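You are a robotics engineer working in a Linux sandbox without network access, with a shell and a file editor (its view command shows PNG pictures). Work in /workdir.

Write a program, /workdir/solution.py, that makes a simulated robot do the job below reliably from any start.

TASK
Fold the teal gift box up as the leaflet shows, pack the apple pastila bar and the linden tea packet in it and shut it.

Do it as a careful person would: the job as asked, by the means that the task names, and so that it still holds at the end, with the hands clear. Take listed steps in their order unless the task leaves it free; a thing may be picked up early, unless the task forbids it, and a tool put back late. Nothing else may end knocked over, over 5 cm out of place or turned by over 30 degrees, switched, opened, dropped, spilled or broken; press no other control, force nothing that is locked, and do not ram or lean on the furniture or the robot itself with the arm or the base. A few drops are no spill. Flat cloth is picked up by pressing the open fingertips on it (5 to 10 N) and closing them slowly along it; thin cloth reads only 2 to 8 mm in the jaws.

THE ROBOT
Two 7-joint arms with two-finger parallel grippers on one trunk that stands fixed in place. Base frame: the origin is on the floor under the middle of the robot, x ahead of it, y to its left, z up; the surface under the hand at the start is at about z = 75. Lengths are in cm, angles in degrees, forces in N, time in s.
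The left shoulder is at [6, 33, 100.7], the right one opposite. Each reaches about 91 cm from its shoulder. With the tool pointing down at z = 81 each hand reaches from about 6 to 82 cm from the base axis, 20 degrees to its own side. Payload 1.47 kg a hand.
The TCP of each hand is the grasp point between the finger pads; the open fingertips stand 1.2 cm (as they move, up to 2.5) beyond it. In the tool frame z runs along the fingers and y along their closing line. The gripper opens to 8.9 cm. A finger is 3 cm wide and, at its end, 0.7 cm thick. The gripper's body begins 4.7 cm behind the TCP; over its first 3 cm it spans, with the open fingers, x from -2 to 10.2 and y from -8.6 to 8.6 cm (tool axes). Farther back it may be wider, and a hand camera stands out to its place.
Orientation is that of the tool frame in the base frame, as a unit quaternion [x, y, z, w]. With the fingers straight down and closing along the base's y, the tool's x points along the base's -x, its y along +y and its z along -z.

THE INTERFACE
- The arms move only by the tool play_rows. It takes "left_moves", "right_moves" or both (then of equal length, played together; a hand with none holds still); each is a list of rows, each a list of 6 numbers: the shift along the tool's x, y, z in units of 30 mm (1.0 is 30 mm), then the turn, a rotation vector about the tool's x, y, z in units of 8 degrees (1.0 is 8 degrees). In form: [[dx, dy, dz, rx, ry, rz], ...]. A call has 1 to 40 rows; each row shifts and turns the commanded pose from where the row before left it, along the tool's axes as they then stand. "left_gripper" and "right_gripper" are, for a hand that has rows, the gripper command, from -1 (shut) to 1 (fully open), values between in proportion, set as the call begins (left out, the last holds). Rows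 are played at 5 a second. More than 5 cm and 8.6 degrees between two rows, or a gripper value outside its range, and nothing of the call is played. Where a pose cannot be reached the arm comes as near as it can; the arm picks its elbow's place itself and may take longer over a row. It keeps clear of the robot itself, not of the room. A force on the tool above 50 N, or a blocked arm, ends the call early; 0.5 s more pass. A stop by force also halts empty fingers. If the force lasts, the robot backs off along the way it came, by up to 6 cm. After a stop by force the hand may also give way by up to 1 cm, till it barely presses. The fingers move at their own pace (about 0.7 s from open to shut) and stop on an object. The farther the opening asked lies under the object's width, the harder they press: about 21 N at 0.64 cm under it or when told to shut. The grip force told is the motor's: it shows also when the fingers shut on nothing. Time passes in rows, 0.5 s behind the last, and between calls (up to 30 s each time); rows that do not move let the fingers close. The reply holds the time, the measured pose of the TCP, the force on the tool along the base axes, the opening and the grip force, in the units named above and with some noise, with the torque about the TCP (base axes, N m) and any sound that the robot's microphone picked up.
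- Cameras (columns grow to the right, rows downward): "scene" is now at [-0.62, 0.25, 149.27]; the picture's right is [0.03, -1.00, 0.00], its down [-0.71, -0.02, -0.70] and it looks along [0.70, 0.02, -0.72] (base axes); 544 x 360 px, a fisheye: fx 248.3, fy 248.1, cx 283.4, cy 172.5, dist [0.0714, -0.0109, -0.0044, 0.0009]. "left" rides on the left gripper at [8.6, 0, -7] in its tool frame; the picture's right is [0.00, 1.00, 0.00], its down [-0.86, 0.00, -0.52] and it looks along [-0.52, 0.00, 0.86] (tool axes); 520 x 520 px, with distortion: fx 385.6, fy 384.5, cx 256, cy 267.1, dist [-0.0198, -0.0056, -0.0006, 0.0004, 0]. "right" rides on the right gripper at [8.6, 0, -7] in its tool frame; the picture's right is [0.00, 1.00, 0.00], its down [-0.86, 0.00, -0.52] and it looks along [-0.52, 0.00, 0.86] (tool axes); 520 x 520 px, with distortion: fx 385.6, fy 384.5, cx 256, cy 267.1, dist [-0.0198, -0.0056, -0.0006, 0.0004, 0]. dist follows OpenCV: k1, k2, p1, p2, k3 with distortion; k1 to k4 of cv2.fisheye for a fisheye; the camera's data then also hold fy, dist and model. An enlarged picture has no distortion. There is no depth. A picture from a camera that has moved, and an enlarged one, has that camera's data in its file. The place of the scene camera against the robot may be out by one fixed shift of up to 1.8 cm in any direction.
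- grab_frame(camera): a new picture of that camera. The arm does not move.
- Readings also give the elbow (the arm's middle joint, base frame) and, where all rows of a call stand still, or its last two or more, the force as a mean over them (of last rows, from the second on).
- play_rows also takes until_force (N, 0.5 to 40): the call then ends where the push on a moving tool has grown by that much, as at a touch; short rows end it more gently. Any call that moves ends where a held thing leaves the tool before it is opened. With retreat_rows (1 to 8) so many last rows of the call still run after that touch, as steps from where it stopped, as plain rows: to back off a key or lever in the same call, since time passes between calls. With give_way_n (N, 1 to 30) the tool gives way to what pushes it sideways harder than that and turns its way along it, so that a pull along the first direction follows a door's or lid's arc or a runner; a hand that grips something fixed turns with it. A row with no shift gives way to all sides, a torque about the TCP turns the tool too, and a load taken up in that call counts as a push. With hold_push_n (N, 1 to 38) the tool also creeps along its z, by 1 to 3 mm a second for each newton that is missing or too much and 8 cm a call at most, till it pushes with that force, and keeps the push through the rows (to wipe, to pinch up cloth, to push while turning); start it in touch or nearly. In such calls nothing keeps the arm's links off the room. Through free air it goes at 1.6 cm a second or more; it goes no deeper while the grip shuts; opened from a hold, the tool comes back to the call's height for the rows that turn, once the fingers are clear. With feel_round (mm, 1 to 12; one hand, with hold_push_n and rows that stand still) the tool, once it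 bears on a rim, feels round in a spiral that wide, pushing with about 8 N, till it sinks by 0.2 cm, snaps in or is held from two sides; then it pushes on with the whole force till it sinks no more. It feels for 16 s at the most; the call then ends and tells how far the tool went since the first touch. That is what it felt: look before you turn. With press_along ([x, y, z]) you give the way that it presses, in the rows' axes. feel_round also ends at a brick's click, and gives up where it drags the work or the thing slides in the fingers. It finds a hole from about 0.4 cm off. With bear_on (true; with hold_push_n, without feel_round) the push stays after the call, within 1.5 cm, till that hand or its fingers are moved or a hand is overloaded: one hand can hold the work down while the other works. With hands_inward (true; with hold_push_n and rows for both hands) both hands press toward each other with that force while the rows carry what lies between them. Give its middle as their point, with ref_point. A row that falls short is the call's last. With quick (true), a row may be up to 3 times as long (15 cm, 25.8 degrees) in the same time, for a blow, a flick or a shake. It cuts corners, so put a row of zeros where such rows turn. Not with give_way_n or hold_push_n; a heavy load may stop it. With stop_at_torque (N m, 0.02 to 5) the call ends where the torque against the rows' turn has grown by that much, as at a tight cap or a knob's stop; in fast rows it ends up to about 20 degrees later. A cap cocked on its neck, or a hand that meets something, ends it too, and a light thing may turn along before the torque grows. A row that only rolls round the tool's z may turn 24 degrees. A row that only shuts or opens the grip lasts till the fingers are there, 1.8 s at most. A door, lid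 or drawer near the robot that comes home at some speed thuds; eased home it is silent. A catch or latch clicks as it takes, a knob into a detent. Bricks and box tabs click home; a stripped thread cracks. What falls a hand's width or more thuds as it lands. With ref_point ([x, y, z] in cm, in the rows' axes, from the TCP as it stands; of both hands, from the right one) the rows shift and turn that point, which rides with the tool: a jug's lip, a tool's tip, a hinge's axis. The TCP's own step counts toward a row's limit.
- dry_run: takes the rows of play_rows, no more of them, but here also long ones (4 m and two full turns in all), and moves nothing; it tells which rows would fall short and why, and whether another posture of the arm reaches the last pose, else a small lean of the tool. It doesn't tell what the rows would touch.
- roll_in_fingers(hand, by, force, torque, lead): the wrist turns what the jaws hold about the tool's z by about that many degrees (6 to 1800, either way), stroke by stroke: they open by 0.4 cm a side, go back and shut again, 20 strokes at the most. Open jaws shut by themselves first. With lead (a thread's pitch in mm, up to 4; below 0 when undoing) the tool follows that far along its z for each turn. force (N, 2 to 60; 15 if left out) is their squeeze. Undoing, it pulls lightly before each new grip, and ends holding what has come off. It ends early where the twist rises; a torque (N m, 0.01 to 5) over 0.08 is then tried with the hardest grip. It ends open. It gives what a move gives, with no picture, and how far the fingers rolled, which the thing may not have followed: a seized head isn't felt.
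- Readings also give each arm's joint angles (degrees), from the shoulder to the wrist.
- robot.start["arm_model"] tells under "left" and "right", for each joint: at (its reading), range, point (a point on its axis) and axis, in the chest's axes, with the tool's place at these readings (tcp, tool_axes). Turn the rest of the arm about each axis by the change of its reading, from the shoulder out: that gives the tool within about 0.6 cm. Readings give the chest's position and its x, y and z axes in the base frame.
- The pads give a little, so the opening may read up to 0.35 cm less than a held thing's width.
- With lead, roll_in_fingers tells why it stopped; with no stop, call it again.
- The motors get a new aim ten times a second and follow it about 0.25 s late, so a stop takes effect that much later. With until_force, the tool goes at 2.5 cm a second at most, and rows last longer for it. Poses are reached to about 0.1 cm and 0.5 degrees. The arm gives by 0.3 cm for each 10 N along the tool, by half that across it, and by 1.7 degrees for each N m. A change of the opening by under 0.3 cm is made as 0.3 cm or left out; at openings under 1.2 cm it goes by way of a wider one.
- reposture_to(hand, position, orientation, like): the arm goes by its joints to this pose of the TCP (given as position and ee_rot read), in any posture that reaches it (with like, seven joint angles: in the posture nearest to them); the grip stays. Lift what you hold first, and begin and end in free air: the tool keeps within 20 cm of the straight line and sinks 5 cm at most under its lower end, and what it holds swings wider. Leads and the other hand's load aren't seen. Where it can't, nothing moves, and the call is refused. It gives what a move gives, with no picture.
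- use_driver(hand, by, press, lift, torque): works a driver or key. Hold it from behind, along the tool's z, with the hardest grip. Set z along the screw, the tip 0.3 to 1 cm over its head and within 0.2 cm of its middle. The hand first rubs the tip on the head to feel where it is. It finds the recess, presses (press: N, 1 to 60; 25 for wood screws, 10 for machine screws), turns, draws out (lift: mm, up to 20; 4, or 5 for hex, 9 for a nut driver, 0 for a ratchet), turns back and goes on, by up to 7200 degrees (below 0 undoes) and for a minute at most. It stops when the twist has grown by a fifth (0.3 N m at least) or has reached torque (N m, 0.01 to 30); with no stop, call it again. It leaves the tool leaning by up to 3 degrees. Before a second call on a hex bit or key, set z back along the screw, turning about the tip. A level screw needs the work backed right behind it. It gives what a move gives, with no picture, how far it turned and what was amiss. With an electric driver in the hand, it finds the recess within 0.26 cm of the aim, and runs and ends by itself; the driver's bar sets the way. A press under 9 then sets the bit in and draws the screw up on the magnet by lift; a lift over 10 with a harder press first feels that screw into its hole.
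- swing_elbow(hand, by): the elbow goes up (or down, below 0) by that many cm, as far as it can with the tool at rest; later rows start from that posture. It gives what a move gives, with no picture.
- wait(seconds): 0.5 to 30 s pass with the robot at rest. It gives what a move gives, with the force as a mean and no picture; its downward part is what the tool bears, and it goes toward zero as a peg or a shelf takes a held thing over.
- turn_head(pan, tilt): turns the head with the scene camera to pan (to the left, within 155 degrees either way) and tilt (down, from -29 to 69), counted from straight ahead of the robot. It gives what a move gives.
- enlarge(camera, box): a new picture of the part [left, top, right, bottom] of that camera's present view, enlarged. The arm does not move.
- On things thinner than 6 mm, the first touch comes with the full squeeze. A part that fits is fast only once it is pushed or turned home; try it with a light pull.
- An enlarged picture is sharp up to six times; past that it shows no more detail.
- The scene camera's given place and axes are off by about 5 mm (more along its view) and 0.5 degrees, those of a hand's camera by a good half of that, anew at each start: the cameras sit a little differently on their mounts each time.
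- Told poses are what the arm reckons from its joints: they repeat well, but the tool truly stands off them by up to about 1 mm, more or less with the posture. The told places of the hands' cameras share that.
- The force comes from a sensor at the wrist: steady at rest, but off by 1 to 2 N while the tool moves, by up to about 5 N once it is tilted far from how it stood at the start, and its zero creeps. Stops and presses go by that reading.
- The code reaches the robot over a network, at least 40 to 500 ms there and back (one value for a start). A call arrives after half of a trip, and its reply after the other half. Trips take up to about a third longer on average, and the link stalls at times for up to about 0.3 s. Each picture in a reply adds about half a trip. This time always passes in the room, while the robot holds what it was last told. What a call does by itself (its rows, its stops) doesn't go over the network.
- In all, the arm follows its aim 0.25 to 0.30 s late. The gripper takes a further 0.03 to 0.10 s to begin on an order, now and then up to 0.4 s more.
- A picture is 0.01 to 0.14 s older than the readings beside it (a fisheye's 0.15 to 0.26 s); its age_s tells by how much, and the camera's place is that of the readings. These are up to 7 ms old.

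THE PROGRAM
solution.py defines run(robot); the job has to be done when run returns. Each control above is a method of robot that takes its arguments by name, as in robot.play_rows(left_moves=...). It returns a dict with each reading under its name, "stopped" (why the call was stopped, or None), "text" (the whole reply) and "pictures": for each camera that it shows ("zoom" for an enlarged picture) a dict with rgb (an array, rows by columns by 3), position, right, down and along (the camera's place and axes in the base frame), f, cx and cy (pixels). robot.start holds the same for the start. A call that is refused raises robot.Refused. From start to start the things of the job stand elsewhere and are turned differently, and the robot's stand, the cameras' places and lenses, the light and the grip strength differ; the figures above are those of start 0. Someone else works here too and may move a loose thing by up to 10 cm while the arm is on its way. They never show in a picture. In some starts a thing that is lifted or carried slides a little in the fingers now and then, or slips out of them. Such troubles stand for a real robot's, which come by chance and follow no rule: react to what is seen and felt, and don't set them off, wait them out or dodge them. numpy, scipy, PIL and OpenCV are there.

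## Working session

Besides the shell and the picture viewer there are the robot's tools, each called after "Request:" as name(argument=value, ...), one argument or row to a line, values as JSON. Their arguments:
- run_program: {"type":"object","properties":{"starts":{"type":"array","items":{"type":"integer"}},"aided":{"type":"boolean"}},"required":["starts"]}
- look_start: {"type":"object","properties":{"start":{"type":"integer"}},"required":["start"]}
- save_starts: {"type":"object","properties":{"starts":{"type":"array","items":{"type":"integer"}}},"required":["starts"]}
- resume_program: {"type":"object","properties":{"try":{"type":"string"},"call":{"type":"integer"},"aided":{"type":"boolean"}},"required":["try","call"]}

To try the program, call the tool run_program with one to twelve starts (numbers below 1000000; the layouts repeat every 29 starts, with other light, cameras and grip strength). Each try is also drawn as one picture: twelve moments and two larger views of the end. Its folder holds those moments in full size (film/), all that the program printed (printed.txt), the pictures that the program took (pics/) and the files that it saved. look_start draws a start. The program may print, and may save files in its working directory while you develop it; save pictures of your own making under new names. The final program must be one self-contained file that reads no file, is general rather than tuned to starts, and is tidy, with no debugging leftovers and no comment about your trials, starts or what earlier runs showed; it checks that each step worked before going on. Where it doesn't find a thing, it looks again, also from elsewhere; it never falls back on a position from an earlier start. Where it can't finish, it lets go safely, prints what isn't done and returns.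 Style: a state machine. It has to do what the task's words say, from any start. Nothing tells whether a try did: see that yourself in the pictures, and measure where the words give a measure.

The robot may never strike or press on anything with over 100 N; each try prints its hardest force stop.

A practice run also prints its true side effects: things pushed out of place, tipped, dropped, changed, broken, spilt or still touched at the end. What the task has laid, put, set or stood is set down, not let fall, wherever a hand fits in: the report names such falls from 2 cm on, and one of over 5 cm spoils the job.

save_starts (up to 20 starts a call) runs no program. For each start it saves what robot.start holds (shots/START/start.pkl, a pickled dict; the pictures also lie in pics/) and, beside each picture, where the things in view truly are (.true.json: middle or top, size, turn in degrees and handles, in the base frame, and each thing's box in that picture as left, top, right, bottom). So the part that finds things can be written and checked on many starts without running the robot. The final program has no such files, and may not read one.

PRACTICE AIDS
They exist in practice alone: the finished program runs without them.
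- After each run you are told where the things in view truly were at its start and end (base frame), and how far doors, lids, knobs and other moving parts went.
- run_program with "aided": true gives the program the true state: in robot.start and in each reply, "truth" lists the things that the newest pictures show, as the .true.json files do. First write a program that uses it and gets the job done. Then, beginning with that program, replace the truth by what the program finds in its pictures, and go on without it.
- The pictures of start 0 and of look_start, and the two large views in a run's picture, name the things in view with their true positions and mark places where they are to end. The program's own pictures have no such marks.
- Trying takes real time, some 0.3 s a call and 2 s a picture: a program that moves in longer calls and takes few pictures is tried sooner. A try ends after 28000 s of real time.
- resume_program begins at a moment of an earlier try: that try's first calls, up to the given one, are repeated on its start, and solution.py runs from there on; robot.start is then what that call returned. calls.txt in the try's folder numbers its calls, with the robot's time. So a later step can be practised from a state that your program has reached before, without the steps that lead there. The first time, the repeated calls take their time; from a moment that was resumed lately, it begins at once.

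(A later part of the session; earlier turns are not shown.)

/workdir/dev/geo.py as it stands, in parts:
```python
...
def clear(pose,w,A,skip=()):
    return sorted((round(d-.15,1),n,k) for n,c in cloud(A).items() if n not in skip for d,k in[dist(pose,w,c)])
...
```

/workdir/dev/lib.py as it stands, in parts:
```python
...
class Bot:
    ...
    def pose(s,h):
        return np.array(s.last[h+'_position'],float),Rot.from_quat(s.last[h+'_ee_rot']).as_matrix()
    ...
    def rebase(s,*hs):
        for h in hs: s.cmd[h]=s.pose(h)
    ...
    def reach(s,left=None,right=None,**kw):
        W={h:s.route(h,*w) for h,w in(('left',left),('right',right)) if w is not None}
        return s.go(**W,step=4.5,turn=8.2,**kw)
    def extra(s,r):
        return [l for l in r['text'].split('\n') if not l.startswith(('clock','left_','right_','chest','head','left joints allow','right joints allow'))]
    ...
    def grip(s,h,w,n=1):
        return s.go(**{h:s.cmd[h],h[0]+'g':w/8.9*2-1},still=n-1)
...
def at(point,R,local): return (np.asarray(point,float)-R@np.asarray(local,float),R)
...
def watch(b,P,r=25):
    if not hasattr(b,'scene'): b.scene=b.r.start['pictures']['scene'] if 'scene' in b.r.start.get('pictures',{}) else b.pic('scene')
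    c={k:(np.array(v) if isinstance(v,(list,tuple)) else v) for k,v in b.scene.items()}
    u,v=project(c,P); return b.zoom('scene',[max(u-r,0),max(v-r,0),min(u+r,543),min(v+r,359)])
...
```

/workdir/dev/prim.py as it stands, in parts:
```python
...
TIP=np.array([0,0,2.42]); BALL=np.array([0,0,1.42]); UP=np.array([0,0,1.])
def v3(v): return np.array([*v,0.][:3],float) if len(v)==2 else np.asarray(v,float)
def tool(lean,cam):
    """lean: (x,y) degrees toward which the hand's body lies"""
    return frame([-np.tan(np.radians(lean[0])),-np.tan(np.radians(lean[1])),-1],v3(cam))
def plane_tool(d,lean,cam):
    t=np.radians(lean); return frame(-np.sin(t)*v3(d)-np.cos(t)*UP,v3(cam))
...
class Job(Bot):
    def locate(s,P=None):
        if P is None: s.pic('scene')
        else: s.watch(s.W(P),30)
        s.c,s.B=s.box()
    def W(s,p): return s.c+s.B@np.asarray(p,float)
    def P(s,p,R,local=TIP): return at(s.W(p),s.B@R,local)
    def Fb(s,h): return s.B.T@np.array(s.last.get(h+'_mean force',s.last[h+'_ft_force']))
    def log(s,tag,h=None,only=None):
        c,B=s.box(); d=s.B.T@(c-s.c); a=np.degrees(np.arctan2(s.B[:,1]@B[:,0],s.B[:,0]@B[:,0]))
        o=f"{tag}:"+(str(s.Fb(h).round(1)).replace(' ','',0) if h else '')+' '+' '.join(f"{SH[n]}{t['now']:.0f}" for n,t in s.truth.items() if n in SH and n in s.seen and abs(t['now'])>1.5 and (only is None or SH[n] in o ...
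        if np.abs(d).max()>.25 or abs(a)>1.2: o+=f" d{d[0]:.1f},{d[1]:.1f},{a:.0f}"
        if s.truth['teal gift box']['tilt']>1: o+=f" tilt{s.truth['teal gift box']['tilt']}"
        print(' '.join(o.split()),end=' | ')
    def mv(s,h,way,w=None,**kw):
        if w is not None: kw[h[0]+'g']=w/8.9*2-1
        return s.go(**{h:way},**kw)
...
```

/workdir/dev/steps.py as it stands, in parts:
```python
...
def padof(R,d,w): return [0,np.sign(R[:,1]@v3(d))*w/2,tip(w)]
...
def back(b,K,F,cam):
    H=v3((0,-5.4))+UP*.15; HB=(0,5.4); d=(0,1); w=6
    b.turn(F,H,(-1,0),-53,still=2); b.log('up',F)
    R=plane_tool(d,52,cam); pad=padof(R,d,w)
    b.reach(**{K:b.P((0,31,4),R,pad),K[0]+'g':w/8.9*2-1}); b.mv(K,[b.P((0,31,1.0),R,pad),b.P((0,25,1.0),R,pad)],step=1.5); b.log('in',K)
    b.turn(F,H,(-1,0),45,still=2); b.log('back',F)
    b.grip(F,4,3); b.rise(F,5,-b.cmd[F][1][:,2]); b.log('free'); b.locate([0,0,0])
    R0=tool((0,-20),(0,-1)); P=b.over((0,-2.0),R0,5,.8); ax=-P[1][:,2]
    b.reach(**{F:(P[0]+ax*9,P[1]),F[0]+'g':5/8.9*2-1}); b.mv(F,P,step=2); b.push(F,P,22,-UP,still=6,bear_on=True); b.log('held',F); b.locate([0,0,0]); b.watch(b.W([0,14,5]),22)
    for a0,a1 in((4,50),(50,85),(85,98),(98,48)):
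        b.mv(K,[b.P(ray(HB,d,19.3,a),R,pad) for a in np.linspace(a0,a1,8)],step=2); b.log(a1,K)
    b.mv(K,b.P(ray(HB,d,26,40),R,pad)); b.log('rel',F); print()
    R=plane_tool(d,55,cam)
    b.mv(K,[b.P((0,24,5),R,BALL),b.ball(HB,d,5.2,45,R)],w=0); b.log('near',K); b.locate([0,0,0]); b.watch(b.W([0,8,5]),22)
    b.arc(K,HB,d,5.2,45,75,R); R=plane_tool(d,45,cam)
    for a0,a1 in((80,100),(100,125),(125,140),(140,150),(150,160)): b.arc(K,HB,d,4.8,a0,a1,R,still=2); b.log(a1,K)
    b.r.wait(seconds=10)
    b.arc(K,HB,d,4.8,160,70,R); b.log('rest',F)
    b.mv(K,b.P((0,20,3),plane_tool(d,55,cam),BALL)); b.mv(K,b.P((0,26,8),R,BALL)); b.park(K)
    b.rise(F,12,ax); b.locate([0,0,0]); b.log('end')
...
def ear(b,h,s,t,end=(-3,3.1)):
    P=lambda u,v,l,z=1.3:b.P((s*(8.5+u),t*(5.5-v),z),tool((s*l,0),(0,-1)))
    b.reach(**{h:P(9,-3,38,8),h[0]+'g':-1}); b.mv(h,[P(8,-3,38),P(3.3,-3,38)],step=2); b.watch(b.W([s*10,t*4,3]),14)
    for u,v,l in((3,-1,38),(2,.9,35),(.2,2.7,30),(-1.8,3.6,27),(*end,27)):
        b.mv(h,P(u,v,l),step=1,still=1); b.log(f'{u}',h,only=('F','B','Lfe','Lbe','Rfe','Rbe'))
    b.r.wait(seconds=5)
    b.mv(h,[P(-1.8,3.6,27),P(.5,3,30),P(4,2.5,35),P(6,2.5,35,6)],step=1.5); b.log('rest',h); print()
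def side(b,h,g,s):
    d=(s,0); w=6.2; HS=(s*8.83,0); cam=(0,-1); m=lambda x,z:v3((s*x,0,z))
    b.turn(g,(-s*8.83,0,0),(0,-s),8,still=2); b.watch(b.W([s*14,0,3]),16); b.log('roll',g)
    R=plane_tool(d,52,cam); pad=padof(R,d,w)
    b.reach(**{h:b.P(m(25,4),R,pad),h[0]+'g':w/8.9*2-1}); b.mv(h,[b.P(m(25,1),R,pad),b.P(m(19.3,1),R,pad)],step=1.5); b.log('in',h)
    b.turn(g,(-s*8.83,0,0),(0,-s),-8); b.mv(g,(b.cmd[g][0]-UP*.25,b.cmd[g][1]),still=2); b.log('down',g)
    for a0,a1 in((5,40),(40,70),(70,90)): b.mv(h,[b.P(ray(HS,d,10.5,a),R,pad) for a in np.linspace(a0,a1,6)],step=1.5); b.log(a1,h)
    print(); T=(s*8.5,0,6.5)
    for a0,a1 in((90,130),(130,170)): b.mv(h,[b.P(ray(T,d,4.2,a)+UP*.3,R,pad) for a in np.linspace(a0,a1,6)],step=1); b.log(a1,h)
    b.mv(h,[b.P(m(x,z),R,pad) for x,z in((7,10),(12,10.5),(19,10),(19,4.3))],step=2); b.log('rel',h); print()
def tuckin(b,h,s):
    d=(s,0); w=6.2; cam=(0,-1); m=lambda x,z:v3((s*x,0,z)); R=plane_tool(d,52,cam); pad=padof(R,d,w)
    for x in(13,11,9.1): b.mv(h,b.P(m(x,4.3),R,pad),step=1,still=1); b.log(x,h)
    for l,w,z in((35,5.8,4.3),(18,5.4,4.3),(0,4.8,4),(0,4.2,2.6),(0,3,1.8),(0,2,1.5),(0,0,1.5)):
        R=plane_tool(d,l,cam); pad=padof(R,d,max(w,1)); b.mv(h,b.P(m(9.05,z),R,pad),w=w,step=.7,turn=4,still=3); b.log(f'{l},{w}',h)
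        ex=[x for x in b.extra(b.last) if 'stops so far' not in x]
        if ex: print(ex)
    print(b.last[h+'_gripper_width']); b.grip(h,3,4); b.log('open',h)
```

Request:
resume_program(
  try="runs/039_start17",
  call=133,
  aided=true,
)

```text
start 17: the program ran to its end; ended at 296 s after 30 calls; force stops 0; side effects: gift front is still touched; picture: runs/040_start17/film.png
truly, at the start (base frame, cm): teal gift box middle [52.0, -4.1, 75.1], turned 12.0 degrees; apple pastila bar middle [50.9, 31.6, 75.9], turned -148.0 degrees; teal gift box inside top [52.0, -3.7, 75.3], turned 12.0 degrees; linden tea packet middle [53.2, -26.8, 75.9], turned 124.0 degrees; teal gift box left front ear middle [43.1, -14.5, 75.1], turned to -0.0 degrees (shut 90.0, open 0.0); teal gift box lid middle [48.6, 12.5, 75.1], turned to -0.0 degrees (shut 90.0, open 0.0); teal gift box left lid wing middle [38.8, 10.5, 75.1], turned to 0.0 degrees (shut 90.0, open 0.0); teal gift box tuck flap middle [47.0, 20.4, 75.1], turned to -0.0 degrees (shut 90.0, open 0.0); teal gift box left wall top middle [36.9, -7.2, 75.1], turned to 0.0 degrees (shut 90.0, open 0.0); teal gift box left outer wall middle [40.3, -6.5, 75.1], turned to -0.0 degrees (shut 90.0, open 0.0); teal gift box left inner wall middle [33.5, -7.9, 75.1], turned to 0.0 degrees (shut 90.0, open 0.0); teal gift box back wall middle [50.3, 4.3, 75.1], turned to -0.0 degrees (shut 90.0, open 0.0); teal gift box front wall middle [53.7, -12.4, 75.1], turned to 0.0 degrees (shut 90.0, open 0.0); teal gift box left back ear middle [39.7, 2.0, 75.1], turned to 0.0 degrees (shut 90.0, open 0.0); teal gift box right lid wing middle [58.5, 14.5, 75.1], turned to 0.0 degrees (shut 90.0, open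 0.0); teal gift box right back ear middle [61.0, 6.3, 75.1], turned to 0.0 degrees (shut 90.0, open 0.0)
truly, at the end (base frame, cm): teal gift box middle [52.0, -0.6, 75.1], turned -90.0 degrees; teal gift box inside top [52.4, -0.6, 75.3], turned -90.0 degrees; linden tea packet middle [53.0, -40.0, 75.9], turned 124.0 degrees; teal gift box front wall middle [46.6, -0.6, 78.3], turned to 89.6 degrees (shut 90.0, open 0.0); teal gift box left inner wall middle [52.0, 9.4, 82.1], turned to 67.4 degrees (shut 90.0, open 0.0); teal gift box right front ear middle [46.4, -11.5, 78.2], turned to -5.2 degrees (shut 90.0, open 0.0); teal gift box left wall top middle [52.0, 12.2, 80.4], turned to 35.4 degrees (shut 90.0, open 0.0); teal gift box left back ear middle [55.8, 8.1, 78.6], turned to 87.3 degrees (shut 90.0, open 0.0); teal gift box left front ear middle [49.0, 7.9, 78.2], turned to 90.0 degrees (shut 90.0, open 0.0); teal gift box left outer wall middle [52.0, 10.2, 77.6], turned to 51.7 degrees (shut 90.0, open 0.0); teal gift box left lid wing middle [62.3, 9.5, 85.3], turned to 0.3 degrees (shut 90.0, open 0.0); teal gift box right outer wall middle [52.1, -12.6, 75.2], turned to 0.6 degrees (shut 90.0, open 0.0); teal gift box back wall middle [58.2, -0.5, 78.2], turned to 76.1 degrees (shut 90.0, open 0.0); teal gift box lid middle [62.4, -0.5, 85.2], turned to -27.0 degrees (shut 90.0, open 0.0); teal gift box right inner wall middle [52.1, -19.5, 75.4], turned to 0.2 degrees (shut 90.0, open 0.0); teal gift box tuck flap middle [67.6, -0.5, 91.3], turned to 1.0 degrees (shut 90.0, open 0.0)
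truly, parts that move: teal gift box left front ear turns from 90 (shut) to 0 (open) degrees: -0 at the start, -5.1 to 158 on the way, 90 at the end; teal gift box lid turns from 90 (shut) to 0 (open) degrees: -0 at the start, -52.3 to 12.3 on the way, -27 at the end; teal gift box left lid wing turns from 90 (shut) to 0 (open) degrees: 0 at the start, 0 to 0.3 on the way, 0.3 at the end; teal gift box tuck flap turns from 90 (shut) to 0 (open) degrees: -0 at the start, -0 to 3.9 on the way, 1 at the end; teal gift box left wall top turns from 90 (shut) to 0 (open) degrees: 0 at the start, -0.3 to 67.8 on the way, 35.4 at the end; teal gift box left outer wall turns from 90 (shut) to 0 (open) degrees: -0 at the start, -1.7 to 90.5 on the way, 51.7 at the end; teal gift box left inner wall turns from 90 (shut) to 0 (open) degrees: 0 at the start, -0.3 to 123.8 on the way, 67.4 at the end; teal gift box back wall turns from 90 (shut) to 0 (open) degrees: -0 at the start, -0.1 to 142.4 on the way, 76.1 at the end
roll:[-0.6 -0.3 2.6] F90 Rfe-5 Lbe89 Lfe92 Ro4 B74 lid-27 tilt7 | in:[0.3 0.5 0.6] F90 Rfe-5 Lbe89 Lo-2 Lfe92 Ro4 B74 lid-27 tilt7 | down:[ 1.1 -1.1 4.6] F90 Rfe-5 Lt4 Lbe89 Li4 Lo8 Lfe92 B74 lid-27 | 40:[-0.9 1.1 -0.2] F90 Rfe-5 Lt8 Lbe89 Li7 Lo35 Lfe92 B74 lid-27 | 70:[-0.4 0.3 -0.2] F90 Rfe-5 Lt7 Lbe89 Li6 Lo65 Lfe92 B74 lid-27 | 90:[-0.3 0.2 0.4] F90 Rfe-5 Lt6 Lbe89 Li6 Lo86 Lfe92 B74 lid-27 | 
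130:[-2.4 1.1 1.3] F90 Rfe-5 Lt27 Lbe92 Li13 Lo90 Lfe92 B74 lid-27 | 170:[-1.4 1.1 3.5] F90 Rfe-5 Lt62 Lbe97 Li20 Lo90 Lfe92 B74 lid-27 | rel:[0.2 0.4 0.4] F90 Rfe-5 Lt29 Lbe89 Li6 Lo48 Lfe92 B74 lid-27 | 
13:[0.2 0.4 0.1] F90 Rfe-5 Lt35 Lbe89 Li7 Lo76 Lfe92 B74 lid-27 | 11:[-0.1 0.3 0.3] F90 Rfe-5 Lt36 Lbe89 Li7 Lo87 Lfe92 B74 lid-27 | 9.1:[-0.6 0.5 0.8] F90 Rfe-5 Lt44 Lbe93 Li10 Lo90 Lfe92 B74 lid-27 | 35,5.8:[ 0.1 -0. 1.9] F90 Rfe-5 Lt61 Lbe96 Li17 Lo90 Lfe92 B74 lid-27 | 18,5.4:[ 0. -0. 1.9] F90 Rfe-5 Lt68 Lbe100 Li32 Lo90 Lfe92 B75 lid-27 | 0,4.8:[0.6 0.3 2.4] F90 Rfe-5 Lt60 Lbe96 Li66 Lo90 Lfe92 B74 lid-27 | 0,4.2:[1.2 0.7 3. ] F90 Rfe-5 Lt55 Lbe93 Li86 Lo90 Lfe92 B74 lid-27 | 0,3:[ 1.3 -0.8 8.8] F90 Rfe-5 Lt49 Lbe89 Li104 Lo89 Lfe92 B75 lid-27 | 0,2:[4.1 0.6 8.5] F90 Rfe-5 Lt48 Lbe89 Li113 Lo90 Lfe92 B75 lid-27 | 0,0:[2. 0.6 4.1] F90 Rfe-5 Lt54 Lbe90 Li124 Lo90 Lfe90 B76 lid-27 | 1.01
open:[5.2 0.1 5. ] F90 Rfe-5 Lt45 Lbe89 Li114 Lo90 Lfe90 B76 lid-27 | end: F90 Rfe-5 Lt35 Lbe87 Li67 Lo52 Lfe90 B76 lid-27 |
```

```bash
cd /workdir
python - <<'E'
s=open('dev/steps.py').read()
i=s.index('def tuckin(')
s=s[:i]+'''def say(b):
    ex=[x[:120] for x in b.extra(b.last) if 'stops so far' not in x]
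    if ex: print(ex,end=' ')
def tuckin(b,h,s):
    d=(s,0); w=6.2; cam=(0,-1); m=lambda x,z:v3((s*x,0,z)); R=plane_tool(d,52,cam); pad=padof(R,d,w)
    b.mv(h,b.P(m(9.1,4.3),R,pad),step=1)
    for l,w,z in((35,5.8,4.3),(18,5.4,4.3),(0,4.8,4),(0,4.2,2.8),(0,3,2.8),(0,2,2.8),(0,0,2.8),(0,0,2),(0,0,1)):
        R=plane_tool(d,l,cam); pad=padof(R,d,max(w,1)); b.mv(h,b.P(m(9.0,z),R,pad),w=w,step=.5,turn=4,still=3); say(b)
        if w<5: b.log(f'{w},{z}',h,only=SIDE[s])
    print(b.last[h+'_gripper_width']); b.grip(h,3,4); b.log('open',h,only=SIDE[s])
SIDE={s:[k+x for x in('o','t','i')]+['B','F'] for s,k in((1,'R'),(-1,'L'))}
def clamp(b,h,s,y=.2):
    R=tool((0,0),(0,-1)); P=lambda z:b.P((s*8.5,y,z),R)
    b.reach(**{h:P(9),h[0]+'g':3/8.9*2-1}); b.mv(h,P(2.6),step=2); b.grip(h,0,4); b.log('clamp',h)
    b.mv(h,P(.8),step=.4,still=2); b.log('drag',h); b.mv(h,P(1.2),step=.4,still=2); b.log('ease',h); print()
'''
s=s.replace("b.mv(h,P(u,v,l),step=1,still=1); b.log(f'{u}',h,only=('F','B','Lfe','Lbe','Rfe','Rbe'))","b.mv(h,P(u,v,l),step=1)")
s=s.replace("b.r.wait(seconds=5)\n    b.mv(h,[P(-1.8","b.r.wait(seconds=3)\n    b.mv(h,[P(-1.8").replace("step=1.5); b.log('rest',h); print()","step=1.5); b.log('ear',h,only=('F','B','Lfe','Lbe','Rfe','Rbe'))")
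s=s.replace("b.log('roll',g)","b.log('roll',g,SIDE[s])").replace("step=1.5); b.log('in',h)\n    b.turn(g","step=1.5)\n    b.turn(g").replace("b.mv(g,(b.cmd[g][0]-UP*.25,b.cmd[g][1]),still=2); b.log('down',g)","b.log('down',g,SIDE[s])").replace("step=1.5); b.log(a1,h)\n    print(); T","step=1.5); b.log(a1,h,SIDE[s])\n    T").replace("step=1); b.log(a1,h)","step=1); b.log(a1,h,SIDE[s])").replace("b.log('rel',h); print()","b.log('rel',h,SIDE[s]); print()")
open('dev/steps.py','w').write(s)
E
cat > solution.py <<'E'
import sys,os
sys.path.insert(0,'/workdir/dev')
from steps import *
def run(robot):
    b=Job(robot); L,R='left','right'
    b.locate(); b.locate([0,0,0]); b.rebase(L,R)
    clamp(b,L,-1); b.grip(R,3,3); b.rise(R,7); b.locate([0,0,0])
    ear(b,R,1,-1); ear(b,R,1,1); print()
    side(b,R,L,1); tuckin(b,R,1); b.rise(R,9); b.watch(b.W([0,0,3]),25); b.pic('right'); b.log('end')
E
```

```text
(no output)
```

Request:
resume_program(
  try="runs/039_start17",
  call=133,
  aided=true,
)

```text
start 17: the program crashed; ended at 271 s after 8 calls; force stops 0; side effects: gift front is still touched; gift left front ear is still touched; gift left back ear is still touched; picture: runs/041_start17/film.png
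truly, at the start (base frame, cm): teal gift box middle [52.0, -4.1, 75.1], turned 12.0 degrees; apple pastila bar middle [50.9, 31.6, 75.9], turned -148.0 degrees; teal gift box inside top [52.0, -3.7, 75.3], turned 12.0 degrees; linden tea packet middle [53.2, -26.8, 75.9], turned 124.0 degrees; teal gift box left front ear middle [43.1, -14.5, 75.1], turned to -0.0 degrees (shut 90.0, open 0.0); teal gift box lid middle [48.6, 12.5, 75.1], turned to -0.0 degrees (shut 90.0, open 0.0); teal gift box left lid wing middle [38.8, 10.5, 75.1], turned to 0.0 degrees (shut 90.0, open 0.0); teal gift box tuck flap middle [47.0, 20.4, 75.1], turned to -0.0 degrees (shut 90.0, open 0.0); teal gift box left wall top middle [36.9, -7.2, 75.1], turned to 0.0 degrees (shut 90.0, open 0.0); teal gift box left outer wall middle [40.3, -6.5, 75.1], turned to -0.0 degrees (shut 90.0, open 0.0); teal gift box left inner wall middle [33.5, -7.9, 75.1], turned to 0.0 degrees (shut 90.0, open 0.0); teal gift box back wall middle [50.3, 4.3, 75.1], turned to -0.0 degrees (shut 90.0, open 0.0); teal gift box front wall middle [53.7, -12.4, 75.1], turned to 0.0 degrees (shut 90.0, open 0.0); teal gift box left back ear middle [39.7, 2.0, 75.1], turned to 0.0 degrees (shut 90.0, open 0.0); teal gift box right lid wing middle [58.5, 14.5, 75.1], turned to 0.0 degrees (shut 90.0, open 0.0); teal gift box right back ear middle [61.0, 6.3, 75.1], turned to 0.0 degrees (shut 90.0, open 0.0)
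truly, at the end (base frame, cm): teal gift box middle [52.0, -0.9, 75.2], turned -91.0 degrees; apple pastila bar middle [51.9, 45.1, 75.9], turned -148.0 degrees; teal gift box inside top [52.4, -0.9, 75.3], turned -91.0 degrees; linden tea packet middle [53.0, -40.0, 75.9], turned 124.0 degrees; teal gift box left front ear middle [49.2, 7.6, 78.1], turned to 91.9 degrees (shut 90.0, open 0.0); teal gift box left back ear middle [55.8, 7.5, 78.6], turned to 91.7 degrees (shut 90.0, open 0.0); teal gift box front wall middle [46.7, -0.8, 78.3], turned to 92.2 degrees (shut 90.0, open 0.0); teal gift box left outer wall middle [52.1, 11.1, 75.2], turned to 0.2 degrees (shut 90.0, open 0.0); teal gift box right front ear middle [46.3, -11.6, 78.2], turned to -5.1 degrees (shut 90.0, open 0.0); teal gift box back wall middle [58.0, -0.9, 78.3], turned to 77.6 degrees (shut 90.0, open 0.0); teal gift box right outer wall middle [51.8, -12.9, 75.2], turned to 0.3 degrees (shut 90.0, open 0.0); teal gift box left inner wall middle [52.2, 18.0, 75.2], turned to -0.0 degrees (shut 90.0, open 0.0); teal gift box left lid wing middle [62.2, 9.0, 85.4], turned to 0.3 degrees (shut 90.0, open 0.0); teal gift box right back ear middle [58.1, -11.8, 78.1], turned to -5.0 degrees (shut 90.0, open 0.0); teal gift box lid middle [62.0, -1.0, 85.4], turned to -26.9 degrees (shut 90.0, open 0.0); teal gift box right inner wall middle [51.7, -19.8, 75.3], turned to 0.0 degrees (shut 90.0, open 0.0)
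truly, parts that move: teal gift box left front ear turns from 90 (shut) to 0 (open) degrees: -0 at the start, -0 to 92.1 on the way, 91.9 at the end; teal gift box lid turns from 90 (shut) to 0 (open) degrees: -0 at the start, -26.9 to -0 on the way, -26.9 at the end; teal gift box left lid wing turns from 90 (shut) to 0 (open) degrees: 0 at the start, 0 to 0.3 on the way, 0.3 at the end; teal gift box tuck flap turns from 90 (shut) to 0 (open) degrees: -0 at the start, -0 to -0 on the way, -0 at the end; teal gift box left wall top turns from 90 (shut) to 0 (open) degrees: 0 at the start, 0 to 0 on the way, 0 at the end; teal gift box left outer wall turns from 90 (shut) to 0 (open) degrees: -0 at the start, -0 to 0.2 on the way, 0.2 at the end; teal gift box left inner wall turns from 90 (shut) to 0 (open) degrees: 0 at the start, 0 to 0 on the way, -0 at the end; teal gift box back wall turns from 90 (shut) to 0 (open) degrees: -0 at the start, -0 to 77.6 on the way, 77.6 at the end
clamp:[0.3 0.3 0.4] F90 Rfe-5 Lbe90 Lfe90 B74 Rbe-5 lid-27 |   ! left err [ 0.09 -0.3   1.26] []
SHORT t 270.9 | l [52.29  7.5  79.48] F [-7.   2.9 24.8] w 0.31 g 25.6 | r [46.73 -5.01 81.42] F [4.4 0.3 0.1] w 0.36 g 25.2
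[ -11.9   33.5   44.2  113.1  -32.3   46.1 -129.5]
Traceback (most recent call last):
  File "solution.py", line 7, in run
    clamp(b,L,-1); b.grip(R,3,3); b.rise(R,7); b.locate([0,0,0])
    ~~~~~^^^^^^^^
  File "/workdir/dev/steps.py", line 72, in clamp
    b.mv(h,P(.8),step=.4,still=2); b.log('drag',h); b.mv(h,P(1.2),step=.4,still=2); b.log('ease',h); print()
    ~~~~^^^^^^^^^^^^^^^^^^^^^^^^^
  File "/workdir/dev/prim.py", line 30, in mv
    return s.go(**{h:way},**kw)
           ~~~~^^^^^^^^^^^^^^^^
  File "/workdir/dev/lib.py", line 60, in go
    if not r['stopped'] and e>1 and 'hold_push_n' not in kw and 'give_way_n' not in kw: s.show('SHORT'); print(s.q(h)); raise RuntimeError('short')
                                                                                                                        ^^^^^^^^^^^^^^^^^^^^^^^^^^^
RuntimeError: short
```

```bash
cd /workdir; python - <<'E'
s=open('dev/steps.py').read()
i=s.index('def clamp(')
s=s[:i]+'''def clamp(b,h,s,y=.4):
    R=tool((0,0),(0,-1)); P=lambda z:b.P((s*8.5,y,z),R)
    b.reach(**{h:P(9),h[0]+'g':3/8.9*2-1}); b.mv(h,P(2.9),step=2); b.grip(h,0,4); b.log('clamp',h)
    z=lambda:b.pose(h)[0][2]-75-2.42
    for i in range(8):
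        b.rise(h,min(.9,z()-.7),-UP); b.log(f'{z():.1f}',h,'BF')
        if z()<1.0 or b.Fb(h)[2]>38: break
    b.rise(h,(b.Fb(h)[2]-8)*.05); b.log(f'ease {z():.1f}',h); print()
'''
open('dev/steps.py','w').write(s)
E
```

```text
(no output)
```

Request:
resume_program(
  try="runs/039_start17",
  call=133,
  aided=true,
)

```text
start 17: the program crashed; ended at 304 s after 32 calls; force stops 0; side effects: gift left front ear is still touched; gift left back ear is still touched; gift right dust is still touched; gift right back ear is still touched; picture: runs/042_start17/film.png
truly, at the start (base frame, cm): teal gift box middle [52.0, -4.1, 75.1], turned 12.0 degrees; apple pastila bar middle [50.9, 31.6, 75.9], turned -148.0 degrees; teal gift box inside top [52.0, -3.7, 75.3], turned 12.0 degrees; linden tea packet middle [53.2, -26.8, 75.9], turned 124.0 degrees; teal gift box left front ear middle [43.1, -14.5, 75.1], turned to -0.0 degrees (shut 90.0, open 0.0); teal gift box lid middle [48.6, 12.5, 75.1], turned to -0.0 degrees (shut 90.0, open 0.0); teal gift box left lid wing middle [38.8, 10.5, 75.1], turned to 0.0 degrees (shut 90.0, open 0.0); teal gift box tuck flap middle [47.0, 20.4, 75.1], turned to -0.0 degrees (shut 90.0, open 0.0); teal gift box left wall top middle [36.9, -7.2, 75.1], turned to 0.0 degrees (shut 90.0, open 0.0); teal gift box left outer wall middle [40.3, -6.5, 75.1], turned to -0.0 degrees (shut 90.0, open 0.0); teal gift box left inner wall middle [33.5, -7.9, 75.1], turned to 0.0 degrees (shut 90.0, open 0.0); teal gift box back wall middle [50.3, 4.3, 75.1], turned to -0.0 degrees (shut 90.0, open 0.0); teal gift box front wall middle [53.7, -12.4, 75.1], turned to 0.0 degrees (shut 90.0, open 0.0);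 teal gift box left back ear middle [39.7, 2.0, 75.1], turned to 0.0 degrees (shut 90.0, open 0.0); teal gift box right lid wing middle [58.5, 14.5, 75.1], turned to 0.0 degrees (shut 90.0, open 0.0); teal gift box right back ear middle [61.0, 6.3, 75.1], turned to 0.0 degrees (shut 90.0, open 0.0)
truly, at the end (base frame, cm): teal gift box middle [51.3, 0.5, 75.2], turned -95.0 degrees; apple pastila bar middle [51.9, 45.1, 75.9], turned -148.0 degrees; teal gift box inside top [51.7, 0.5, 75.3], turned -95.0 degrees; teal gift box left back ear middle [54.9, 8.5, 78.1], turned to 95.2 degrees (shut 90.0, open 0.0); teal gift box right back ear middle [53.4, -8.1, 78.1], turned to 91.7 degrees (shut 90.0, open 0.0); teal gift box left front ear middle [49.2, 9.0, 78.1], turned to 96.6 degrees (shut 90.0, open 0.0); teal gift box left outer wall middle [52.4, 12.5, 75.2], turned to 0.8 degrees (shut 90.0, open 0.0); teal gift box right outer wall middle [50.2, -11.5, 75.2], turned to -0.1 degrees (shut 90.0, open 0.0); teal gift box right front ear middle [47.7, -7.5, 78.1], turned to 95.0 degrees (shut 90.0, open 0.0); teal gift box right wall top middle [49.9, -14.9, 75.3], turned to 0.0 degrees (shut 90.0, open 0.0); teal gift box right lid wing middle [55.2, -7.2, 87.2], turned to 98.0 degrees (shut 90.0, open 0.0); teal gift box back wall middle [56.6, 0.0, 78.4], turned to 92.5 degrees (shut 90.0, open 0.0); teal gift box right inner wall middle [49.6, -18.3, 75.3], turned to 0.0 degrees (shut 90.0, open 0.0); teal gift box front wall middle [46.1, 1.0, 78.3], turned to 92.6 degrees (shut 90.0, open 0.0); teal gift box left inner wall middle [53.0, 19.3, 75.2], turned to -0.0 degrees (shut 90.0, open 0.0); teal gift box lid middle [58.0, 0.0, 86.5], turned to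 -20.6 degrees (shut 90.0, open 0.0)
truly, parts that move: teal gift box left front ear turns from 90 (shut) to 0 (open) degrees: -0 at the start, -0 to 96.6 on the way, 96.6 at the end; teal gift box lid turns from 90 (shut) to 0 (open) degrees: -0 at the start, -26.9 to -0 on the way, -20.6 at the end; teal gift box left lid wing turns from 90 (shut) to 0 (open) degrees: 0 at the start, 0 to 0.3 on the way, 0.3 at the end; teal gift box tuck flap turns from 90 (shut) to 0 (open) degrees: -0 at the start, -0 to -0 on the way, -0 at the end; teal gift box left wall top turns from 90 (shut) to 0 (open) degrees: 0 at the start, 0 to 0 on the way, 0 at the end; teal gift box left outer wall turns from 90 (shut) to 0 (open) degrees: -0 at the start, -0 to 1.2 on the way, 0.8 at the end; teal gift box left inner wall turns from 90 (shut) to 0 (open) degrees: 0 at the start, 0 to 0 on the way, -0 at the end; teal gift box back wall turns from 90 (shut) to 0 (open) degrees: -0 at the start, -0 to 92.5 on the way, 92.5 at the end
clamp:[0.4 0.4 0.3] F90 Rfe-5 Lbe90 Lfe90 B74 Rbe-5 lid-27 | 2.8:[-1.6 -4.5 16.1] F90 B74 | 2.4:[-2.5 -7. 25.5] F92 B77 | 1.6:[-1.6 -5.9 26.7] F92 B83 | 0.8:[-1.2 -5.2 25.7] F93 B92 d0.2,-0.0,-1 | ease 0.7:[0.8 0.1 9.7] F92 Rfe-5 Lbe91 Lfe91 B92 Rbe-5 lid-27 | 
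ear:[-0.1 -0.2 -0.2] F92 Rfe95 Lbe92 Lfe93 B92 Rbe-5 d-0.3,-0.1,-1 |   ! right err [ 0.47 -1.66  0.25] []
SHORT t 304.3 | l [52.65  8.47 78.08] F [-5.1 13.3 14.3] w 0.41 g 25.2 | r [ 54.29 -10.32  78.71] F [  5.  -18.8   0.1] w 0.0 g 22.1
[ 68.   39.9 -56.3 117.   76.3  58.5 147.9]
Traceback (most recent call last):
  File "solution.py", line 8, in run
    ear(b,R,1,-1); ear(b,R,1,1); print()
                   ~~~^^^^^^^^^
  File "/workdir/dev/steps.py", line 45, in ear
    b.mv(h,P(u,v,l),step=1)
    ~~~~^^^^^^^^^^^^^^^^^^^
  File "/workdir/dev/prim.py", line 30, in mv
    return s.go(**{h:way},**kw)
           ~~~~^^^^^^^^^^^^^^^^
  File "/workdir/dev/lib.py", line 60, in go
    if not r['stopped'] and e>1 and 'hold_push_n' not in kw and 'give_way_n' not in kw: s.show('SHORT'); print(s.q(h)); raise RuntimeError('short')
                                                                                                                        ^^^^^^^^^^^^^^^^^^^^^^^^^^^
RuntimeError: short
```

```bash
cd /workdir; cat > /tmp/t.py <<'E'
import sys; sys.path.insert(0,'/workdir/dev')
from prim import *
def chk(path,A,skip,n=4):
    best={}
    for a,b in zip(path,path[1:]):
        for f in np.linspace(0,1,n):
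            u,v,l,z=np.array(a)*(1-f)+np.array(b)*f
            for d,nm,k in geo.clear(at((8.5+u,t*(5.5-v),z),tool((l,0),(0,-1)),TIP),0,A,skip):
                if nm not in best or d<best[nm][0]: best[nm]=(float(d),k,round(float(u),1),round(float(v),1))
    print(sorted((v,k) for k,v in best.items() if v[0]<1.6))
for lid in(-18,-27):
  for B in(80,92):
    t=1
    chk([(9,-3,48,8),(8,-3,48,1.4),(3.5,-3,48,1.4),(3.2,-1,48,1.4),(2.2,1,46,1.4),(.4,2.9,38,1.3),(-1.8,3.6,28,1.3),(-3,3.1,27,1.3)],dict(front=92,back=B,lid=lid,Rfront=93),('Rback','Router','Rtop','Rinner','floor'))
E
python /tmp/t.py
```

```text
[((0.5, 'f+', -1.8, 3.6), 'Rfront'), ((0.7, 'f+', 1.0, 2.3), 'back'), ((1.1, 'cam', -3.0, 3.1), 'front'), ((1.5, 'k+', 2.9, -0.3), 'Rwing')]
[((0.0, 'body', 1.0, 2.3), 'Rwing'), ((0.4, 'f+', 1.0, 2.3), 'back'), ((0.5, 'f+', -1.8, 3.6), 'Rfront'), ((0.7, 'body', -3.0, 3.1), 'lid'), ((1.1, 'cam', -3.0, 3.1), 'front')]
[((0.5, 'f+', -1.8, 3.6), 'Rfront'), ((0.7, 'f+', 1.0, 2.3), 'back'), ((1.1, 'cam', -3.0, 3.1), 'front'), ((1.5, 'k+', 2.9, -0.3), 'Rwing')]
[((0.4, 'f+', 1.0, 2.3), 'back'), ((0.5, 'f+', -1.8, 3.6), 'Rfront'), ((0.7, 'body', -3.0, 3.1), 'Rwing'), ((1.1, 'cam', -3.0, 3.1), 'front'), ((1.1, 'f+', -3.0, 3.1), 'lid')]
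```

```bash
cd /workdir; python - <<'E'
s=open('dev/steps.py').read()
s=s.replace("P(9,-3,38,8),h[0]+'g':-1}); b.mv(h,[P(8,-3,38),P(3.3,-3,38)]","P(9,-3,48,8),h[0]+'g':-1}); b.mv(h,[P(8,-3,48),P(3.5,-3,48)]")
s=s.replace("((3,-1,38),(2,.9,35),(.2,2.7,30),(-1.8,3.6,27),(*end,27))","((3.2,-1,48),(2.2,1,48),(.4,3,44),(-1.8,3.6,30),(*end,27))").replace("def P_","")
s=s.replace("P=lambda u,v,l,z=1.3","P=lambda u,v,l,z=1.4").replace("P(.5,3,30),P(4,2.5,35),P(6,2.5,35,6)","P(.5,3.2,40),P(4,3,48),P(7,3,48,6)")
open('dev/steps.py','w').write(s)
E
```

```text
(no output)
```

Request:
resume_program(
  try="runs/039_start17",
  call=133,
  aided=true,
)

```text
start 17: the program crashed; ended at 305 s after 32 calls; force stops 0; side effects: gift left front ear is still touched; gift right dust is still touched; gift right back ear is still touched; gift left back ear is still touched; picture: runs/043_start17/film.png
truly, at the start (base frame, cm): teal gift box middle [52.0, -4.1, 75.1], turned 12.0 degrees; apple pastila bar middle [50.9, 31.6, 75.9], turned -148.0 degrees; teal gift box inside top [52.0, -3.7, 75.3], turned 12.0 degrees; linden tea packet middle [53.2, -26.8, 75.9], turned 124.0 degrees; teal gift box left front ear middle [43.1, -14.5, 75.1], turned to -0.0 degrees (shut 90.0, open 0.0); teal gift box lid middle [48.6, 12.5, 75.1], turned to -0.0 degrees (shut 90.0, open 0.0); teal gift box left lid wing middle [38.8, 10.5, 75.1], turned to 0.0 degrees (shut 90.0, open 0.0); teal gift box tuck flap middle [47.0, 20.4, 75.1], turned to -0.0 degrees (shut 90.0, open 0.0); teal gift box left wall top middle [36.9, -7.2, 75.1], turned to 0.0 degrees (shut 90.0, open 0.0); teal gift box left outer wall middle [40.3, -6.5, 75.1], turned to -0.0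 degrees (shut 90.0, open 0.0); teal gift box left inner wall middle [33.5, -7.9, 75.1], turned to 0.0 degrees (shut 90.0, open 0.0); teal gift box back wall middle [50.3, 4.3, 75.1], turned to -0.0 degrees (shut 90.0, open 0.0); teal gift box front wall middle [53.7, -12.4, 75.1], turned to 0.0 degrees (shut 90.0, open 0.0); teal gift box left back ear middle [39.7, 2.0, 75.1], turned to 0.0 degrees (shut 90.0, open 0.0); teal gift box right lid wing middle [58.5, 14.5, 75.1], turned to 0.0 degrees (shut 90.0, open 0.0); teal gift box right back ear middle [61.0, 6.3, 75.1], turned to 0.0 degrees (shut 90.0, open 0.0)
truly, at the end (base frame, cm): teal gift box middle [52.3, -0.2, 75.3], turned -89.0 degrees; apple pastila bar middle [51.9, 45.1, 75.9], turned -148.0 degrees; teal gift box inside top [52.7, -0.2, 75.5], turned -89.0 degrees; teal gift box left back ear middle [55.1, 8.3, 78.1], turned to 92.2 degrees (shut 90.0, open 0.0); teal gift box right back ear middle [55.4, -7.8, 78.4], turned to 109.9 degrees (shut 90.0, open 0.0); teal gift box left front ear middle [49.3, 8.2, 78.1], turned to 92.2 degrees (shut 90.0, open 0.0); teal gift box right outer wall middle [52.4, -12.2, 75.5], turned to 0.0 degrees (shut 90.0, open 0.0); teal gift box left outer wall middle [52.1, 11.8, 75.2], turned to 1.1 degrees (shut 90.0, open 0.0); teal gift box right front ear middle [49.5, -8.4, 78.4], turned to 96.3 degrees (shut 90.0, open 0.0); teal gift box right wall top middle [52.5, -15.7, 75.6], turned to 0.0 degrees (shut 90.0, open 0.0); teal gift box left wall top middle [52.1, 15.3, 75.2], turned to 0.0 degrees (shut 90.0, open 0.0); teal gift box back wall middle [57.5, -0.1, 78.5], turned to 92.5 degrees (shut 90.0, open 0.0); teal gift box right lid wing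 middle [59.2, -9.9, 86.8], turned to 11.3 degrees (shut 90.0, open 0.0); teal gift box right inner wall middle [52.5, -19.1, 75.7], turned to 0.0 degrees (shut 90.0, open 0.0); teal gift box front wall middle [47.0, -0.2, 78.4], turned to 92.6 degrees (shut 90.0, open 0.0); teal gift box left inner wall middle [52.0, 18.7, 75.2], turned to -0.0 degrees (shut 90.0, open 0.0)
truly, parts that move: teal gift box left front ear turns from 90 (shut) to 0 (open) degrees: -0 at the start, -0 to 92.6 on the way, 92.2 at the end; teal gift box lid turns from 90 (shut) to 0 (open) degrees: -0 at the start, -26.9 to -0 on the way, -26.9 at the end; teal gift box left lid wing turns from 90 (shut) to 0 (open) degrees: 0 at the start, 0 to 0.3 on the way, 0.3 at the end; teal gift box tuck flap turns from 90 (shut) to 0 (open) degrees: -0 at the start, -0 to -0 on the way, -0 at the end; teal gift box left wall top turns from 90 (shut) to 0 (open) degrees: 0 at the start, 0 to 0 on the way, 0 at the end; teal gift box left outer wall turns from 90 (shut) to 0 (open) degrees: -0 at the start, -0 to 1.1 on the way, 1.1 at the end; teal gift box left inner wall turns from 90 (shut) to 0 (open) degrees: 0 at the start, 0 to 0 on the way, -0 at the end; teal gift box back wall turns from 90 (shut) to 0 (open) degrees: -0 at the start, -0 to 92.5 on the way, 92.5 at the end
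clamp:[0.5 0.1 0.3] F90 Rfe-5 Lbe90 Lfe90 B74 Rbe-5 lid-27 | 2.8:[-1.8 -4.5 14.9] F90 B74 | 2.4:[-2.3 -7.4 25.7] F92 B77 | 1.6:[-1.1 -6.1 26.8] F92 B84 | 0.8:[-0.8 -4.5 25.1] F93 B92 d0.2,-0.0,-1 | ease 0.7:[ 1. -0. 11.2] F92 Rfe-5 Lbe91 Lfe91 B92 Rbe-5 lid-27 | 
ear:[-0.3 -0.2 -0.3] F92 Rfe96 Lbe92 Lfe92 B92 d-0.4,0.1,-0 |   ! right err [ 0.35 -0.93  0.24] []
SHORT t 304.5 | l [52.81  8.13 78.1 ] F [-0.7  6.9 12. ] w 0.36 g 24.6 | r [54.05 -9.71 78.74] F [  1.  -11.8   2.6] w 0.0 g 22.2
[ 67.7  40.3 -56.8 118.   81.5  61.3 144.3]
Traceback (most recent call last):
  File "solution.py", line 8, in run
    ear(b,R,1,-1); ear(b,R,1,1); print()
                   ~~~^^^^^^^^^
  File "/workdir/dev/steps.py", line 45, in ear
    b.mv(h,P(u,v,l),step=1)
    ~~~~^^^^^^^^^^^^^^^^^^^
  File "/workdir/dev/prim.py", line 30, in mv
    return s.go(**{h:way},**kw)
           ~~~~^^^^^^^^^^^^^^^^
  File "/workdir/dev/lib.py", line 60, in go
    if not r['stopped'] and e>1 and 'hold_push_n' not in kw and 'give_way_n' not in kw: s.show('SHORT'); print(s.q(h)); raise RuntimeError('short')
                                                                                                                        ^^^^^^^^^^^^^^^^^^^^^^^^^^^
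RuntimeError: short
```

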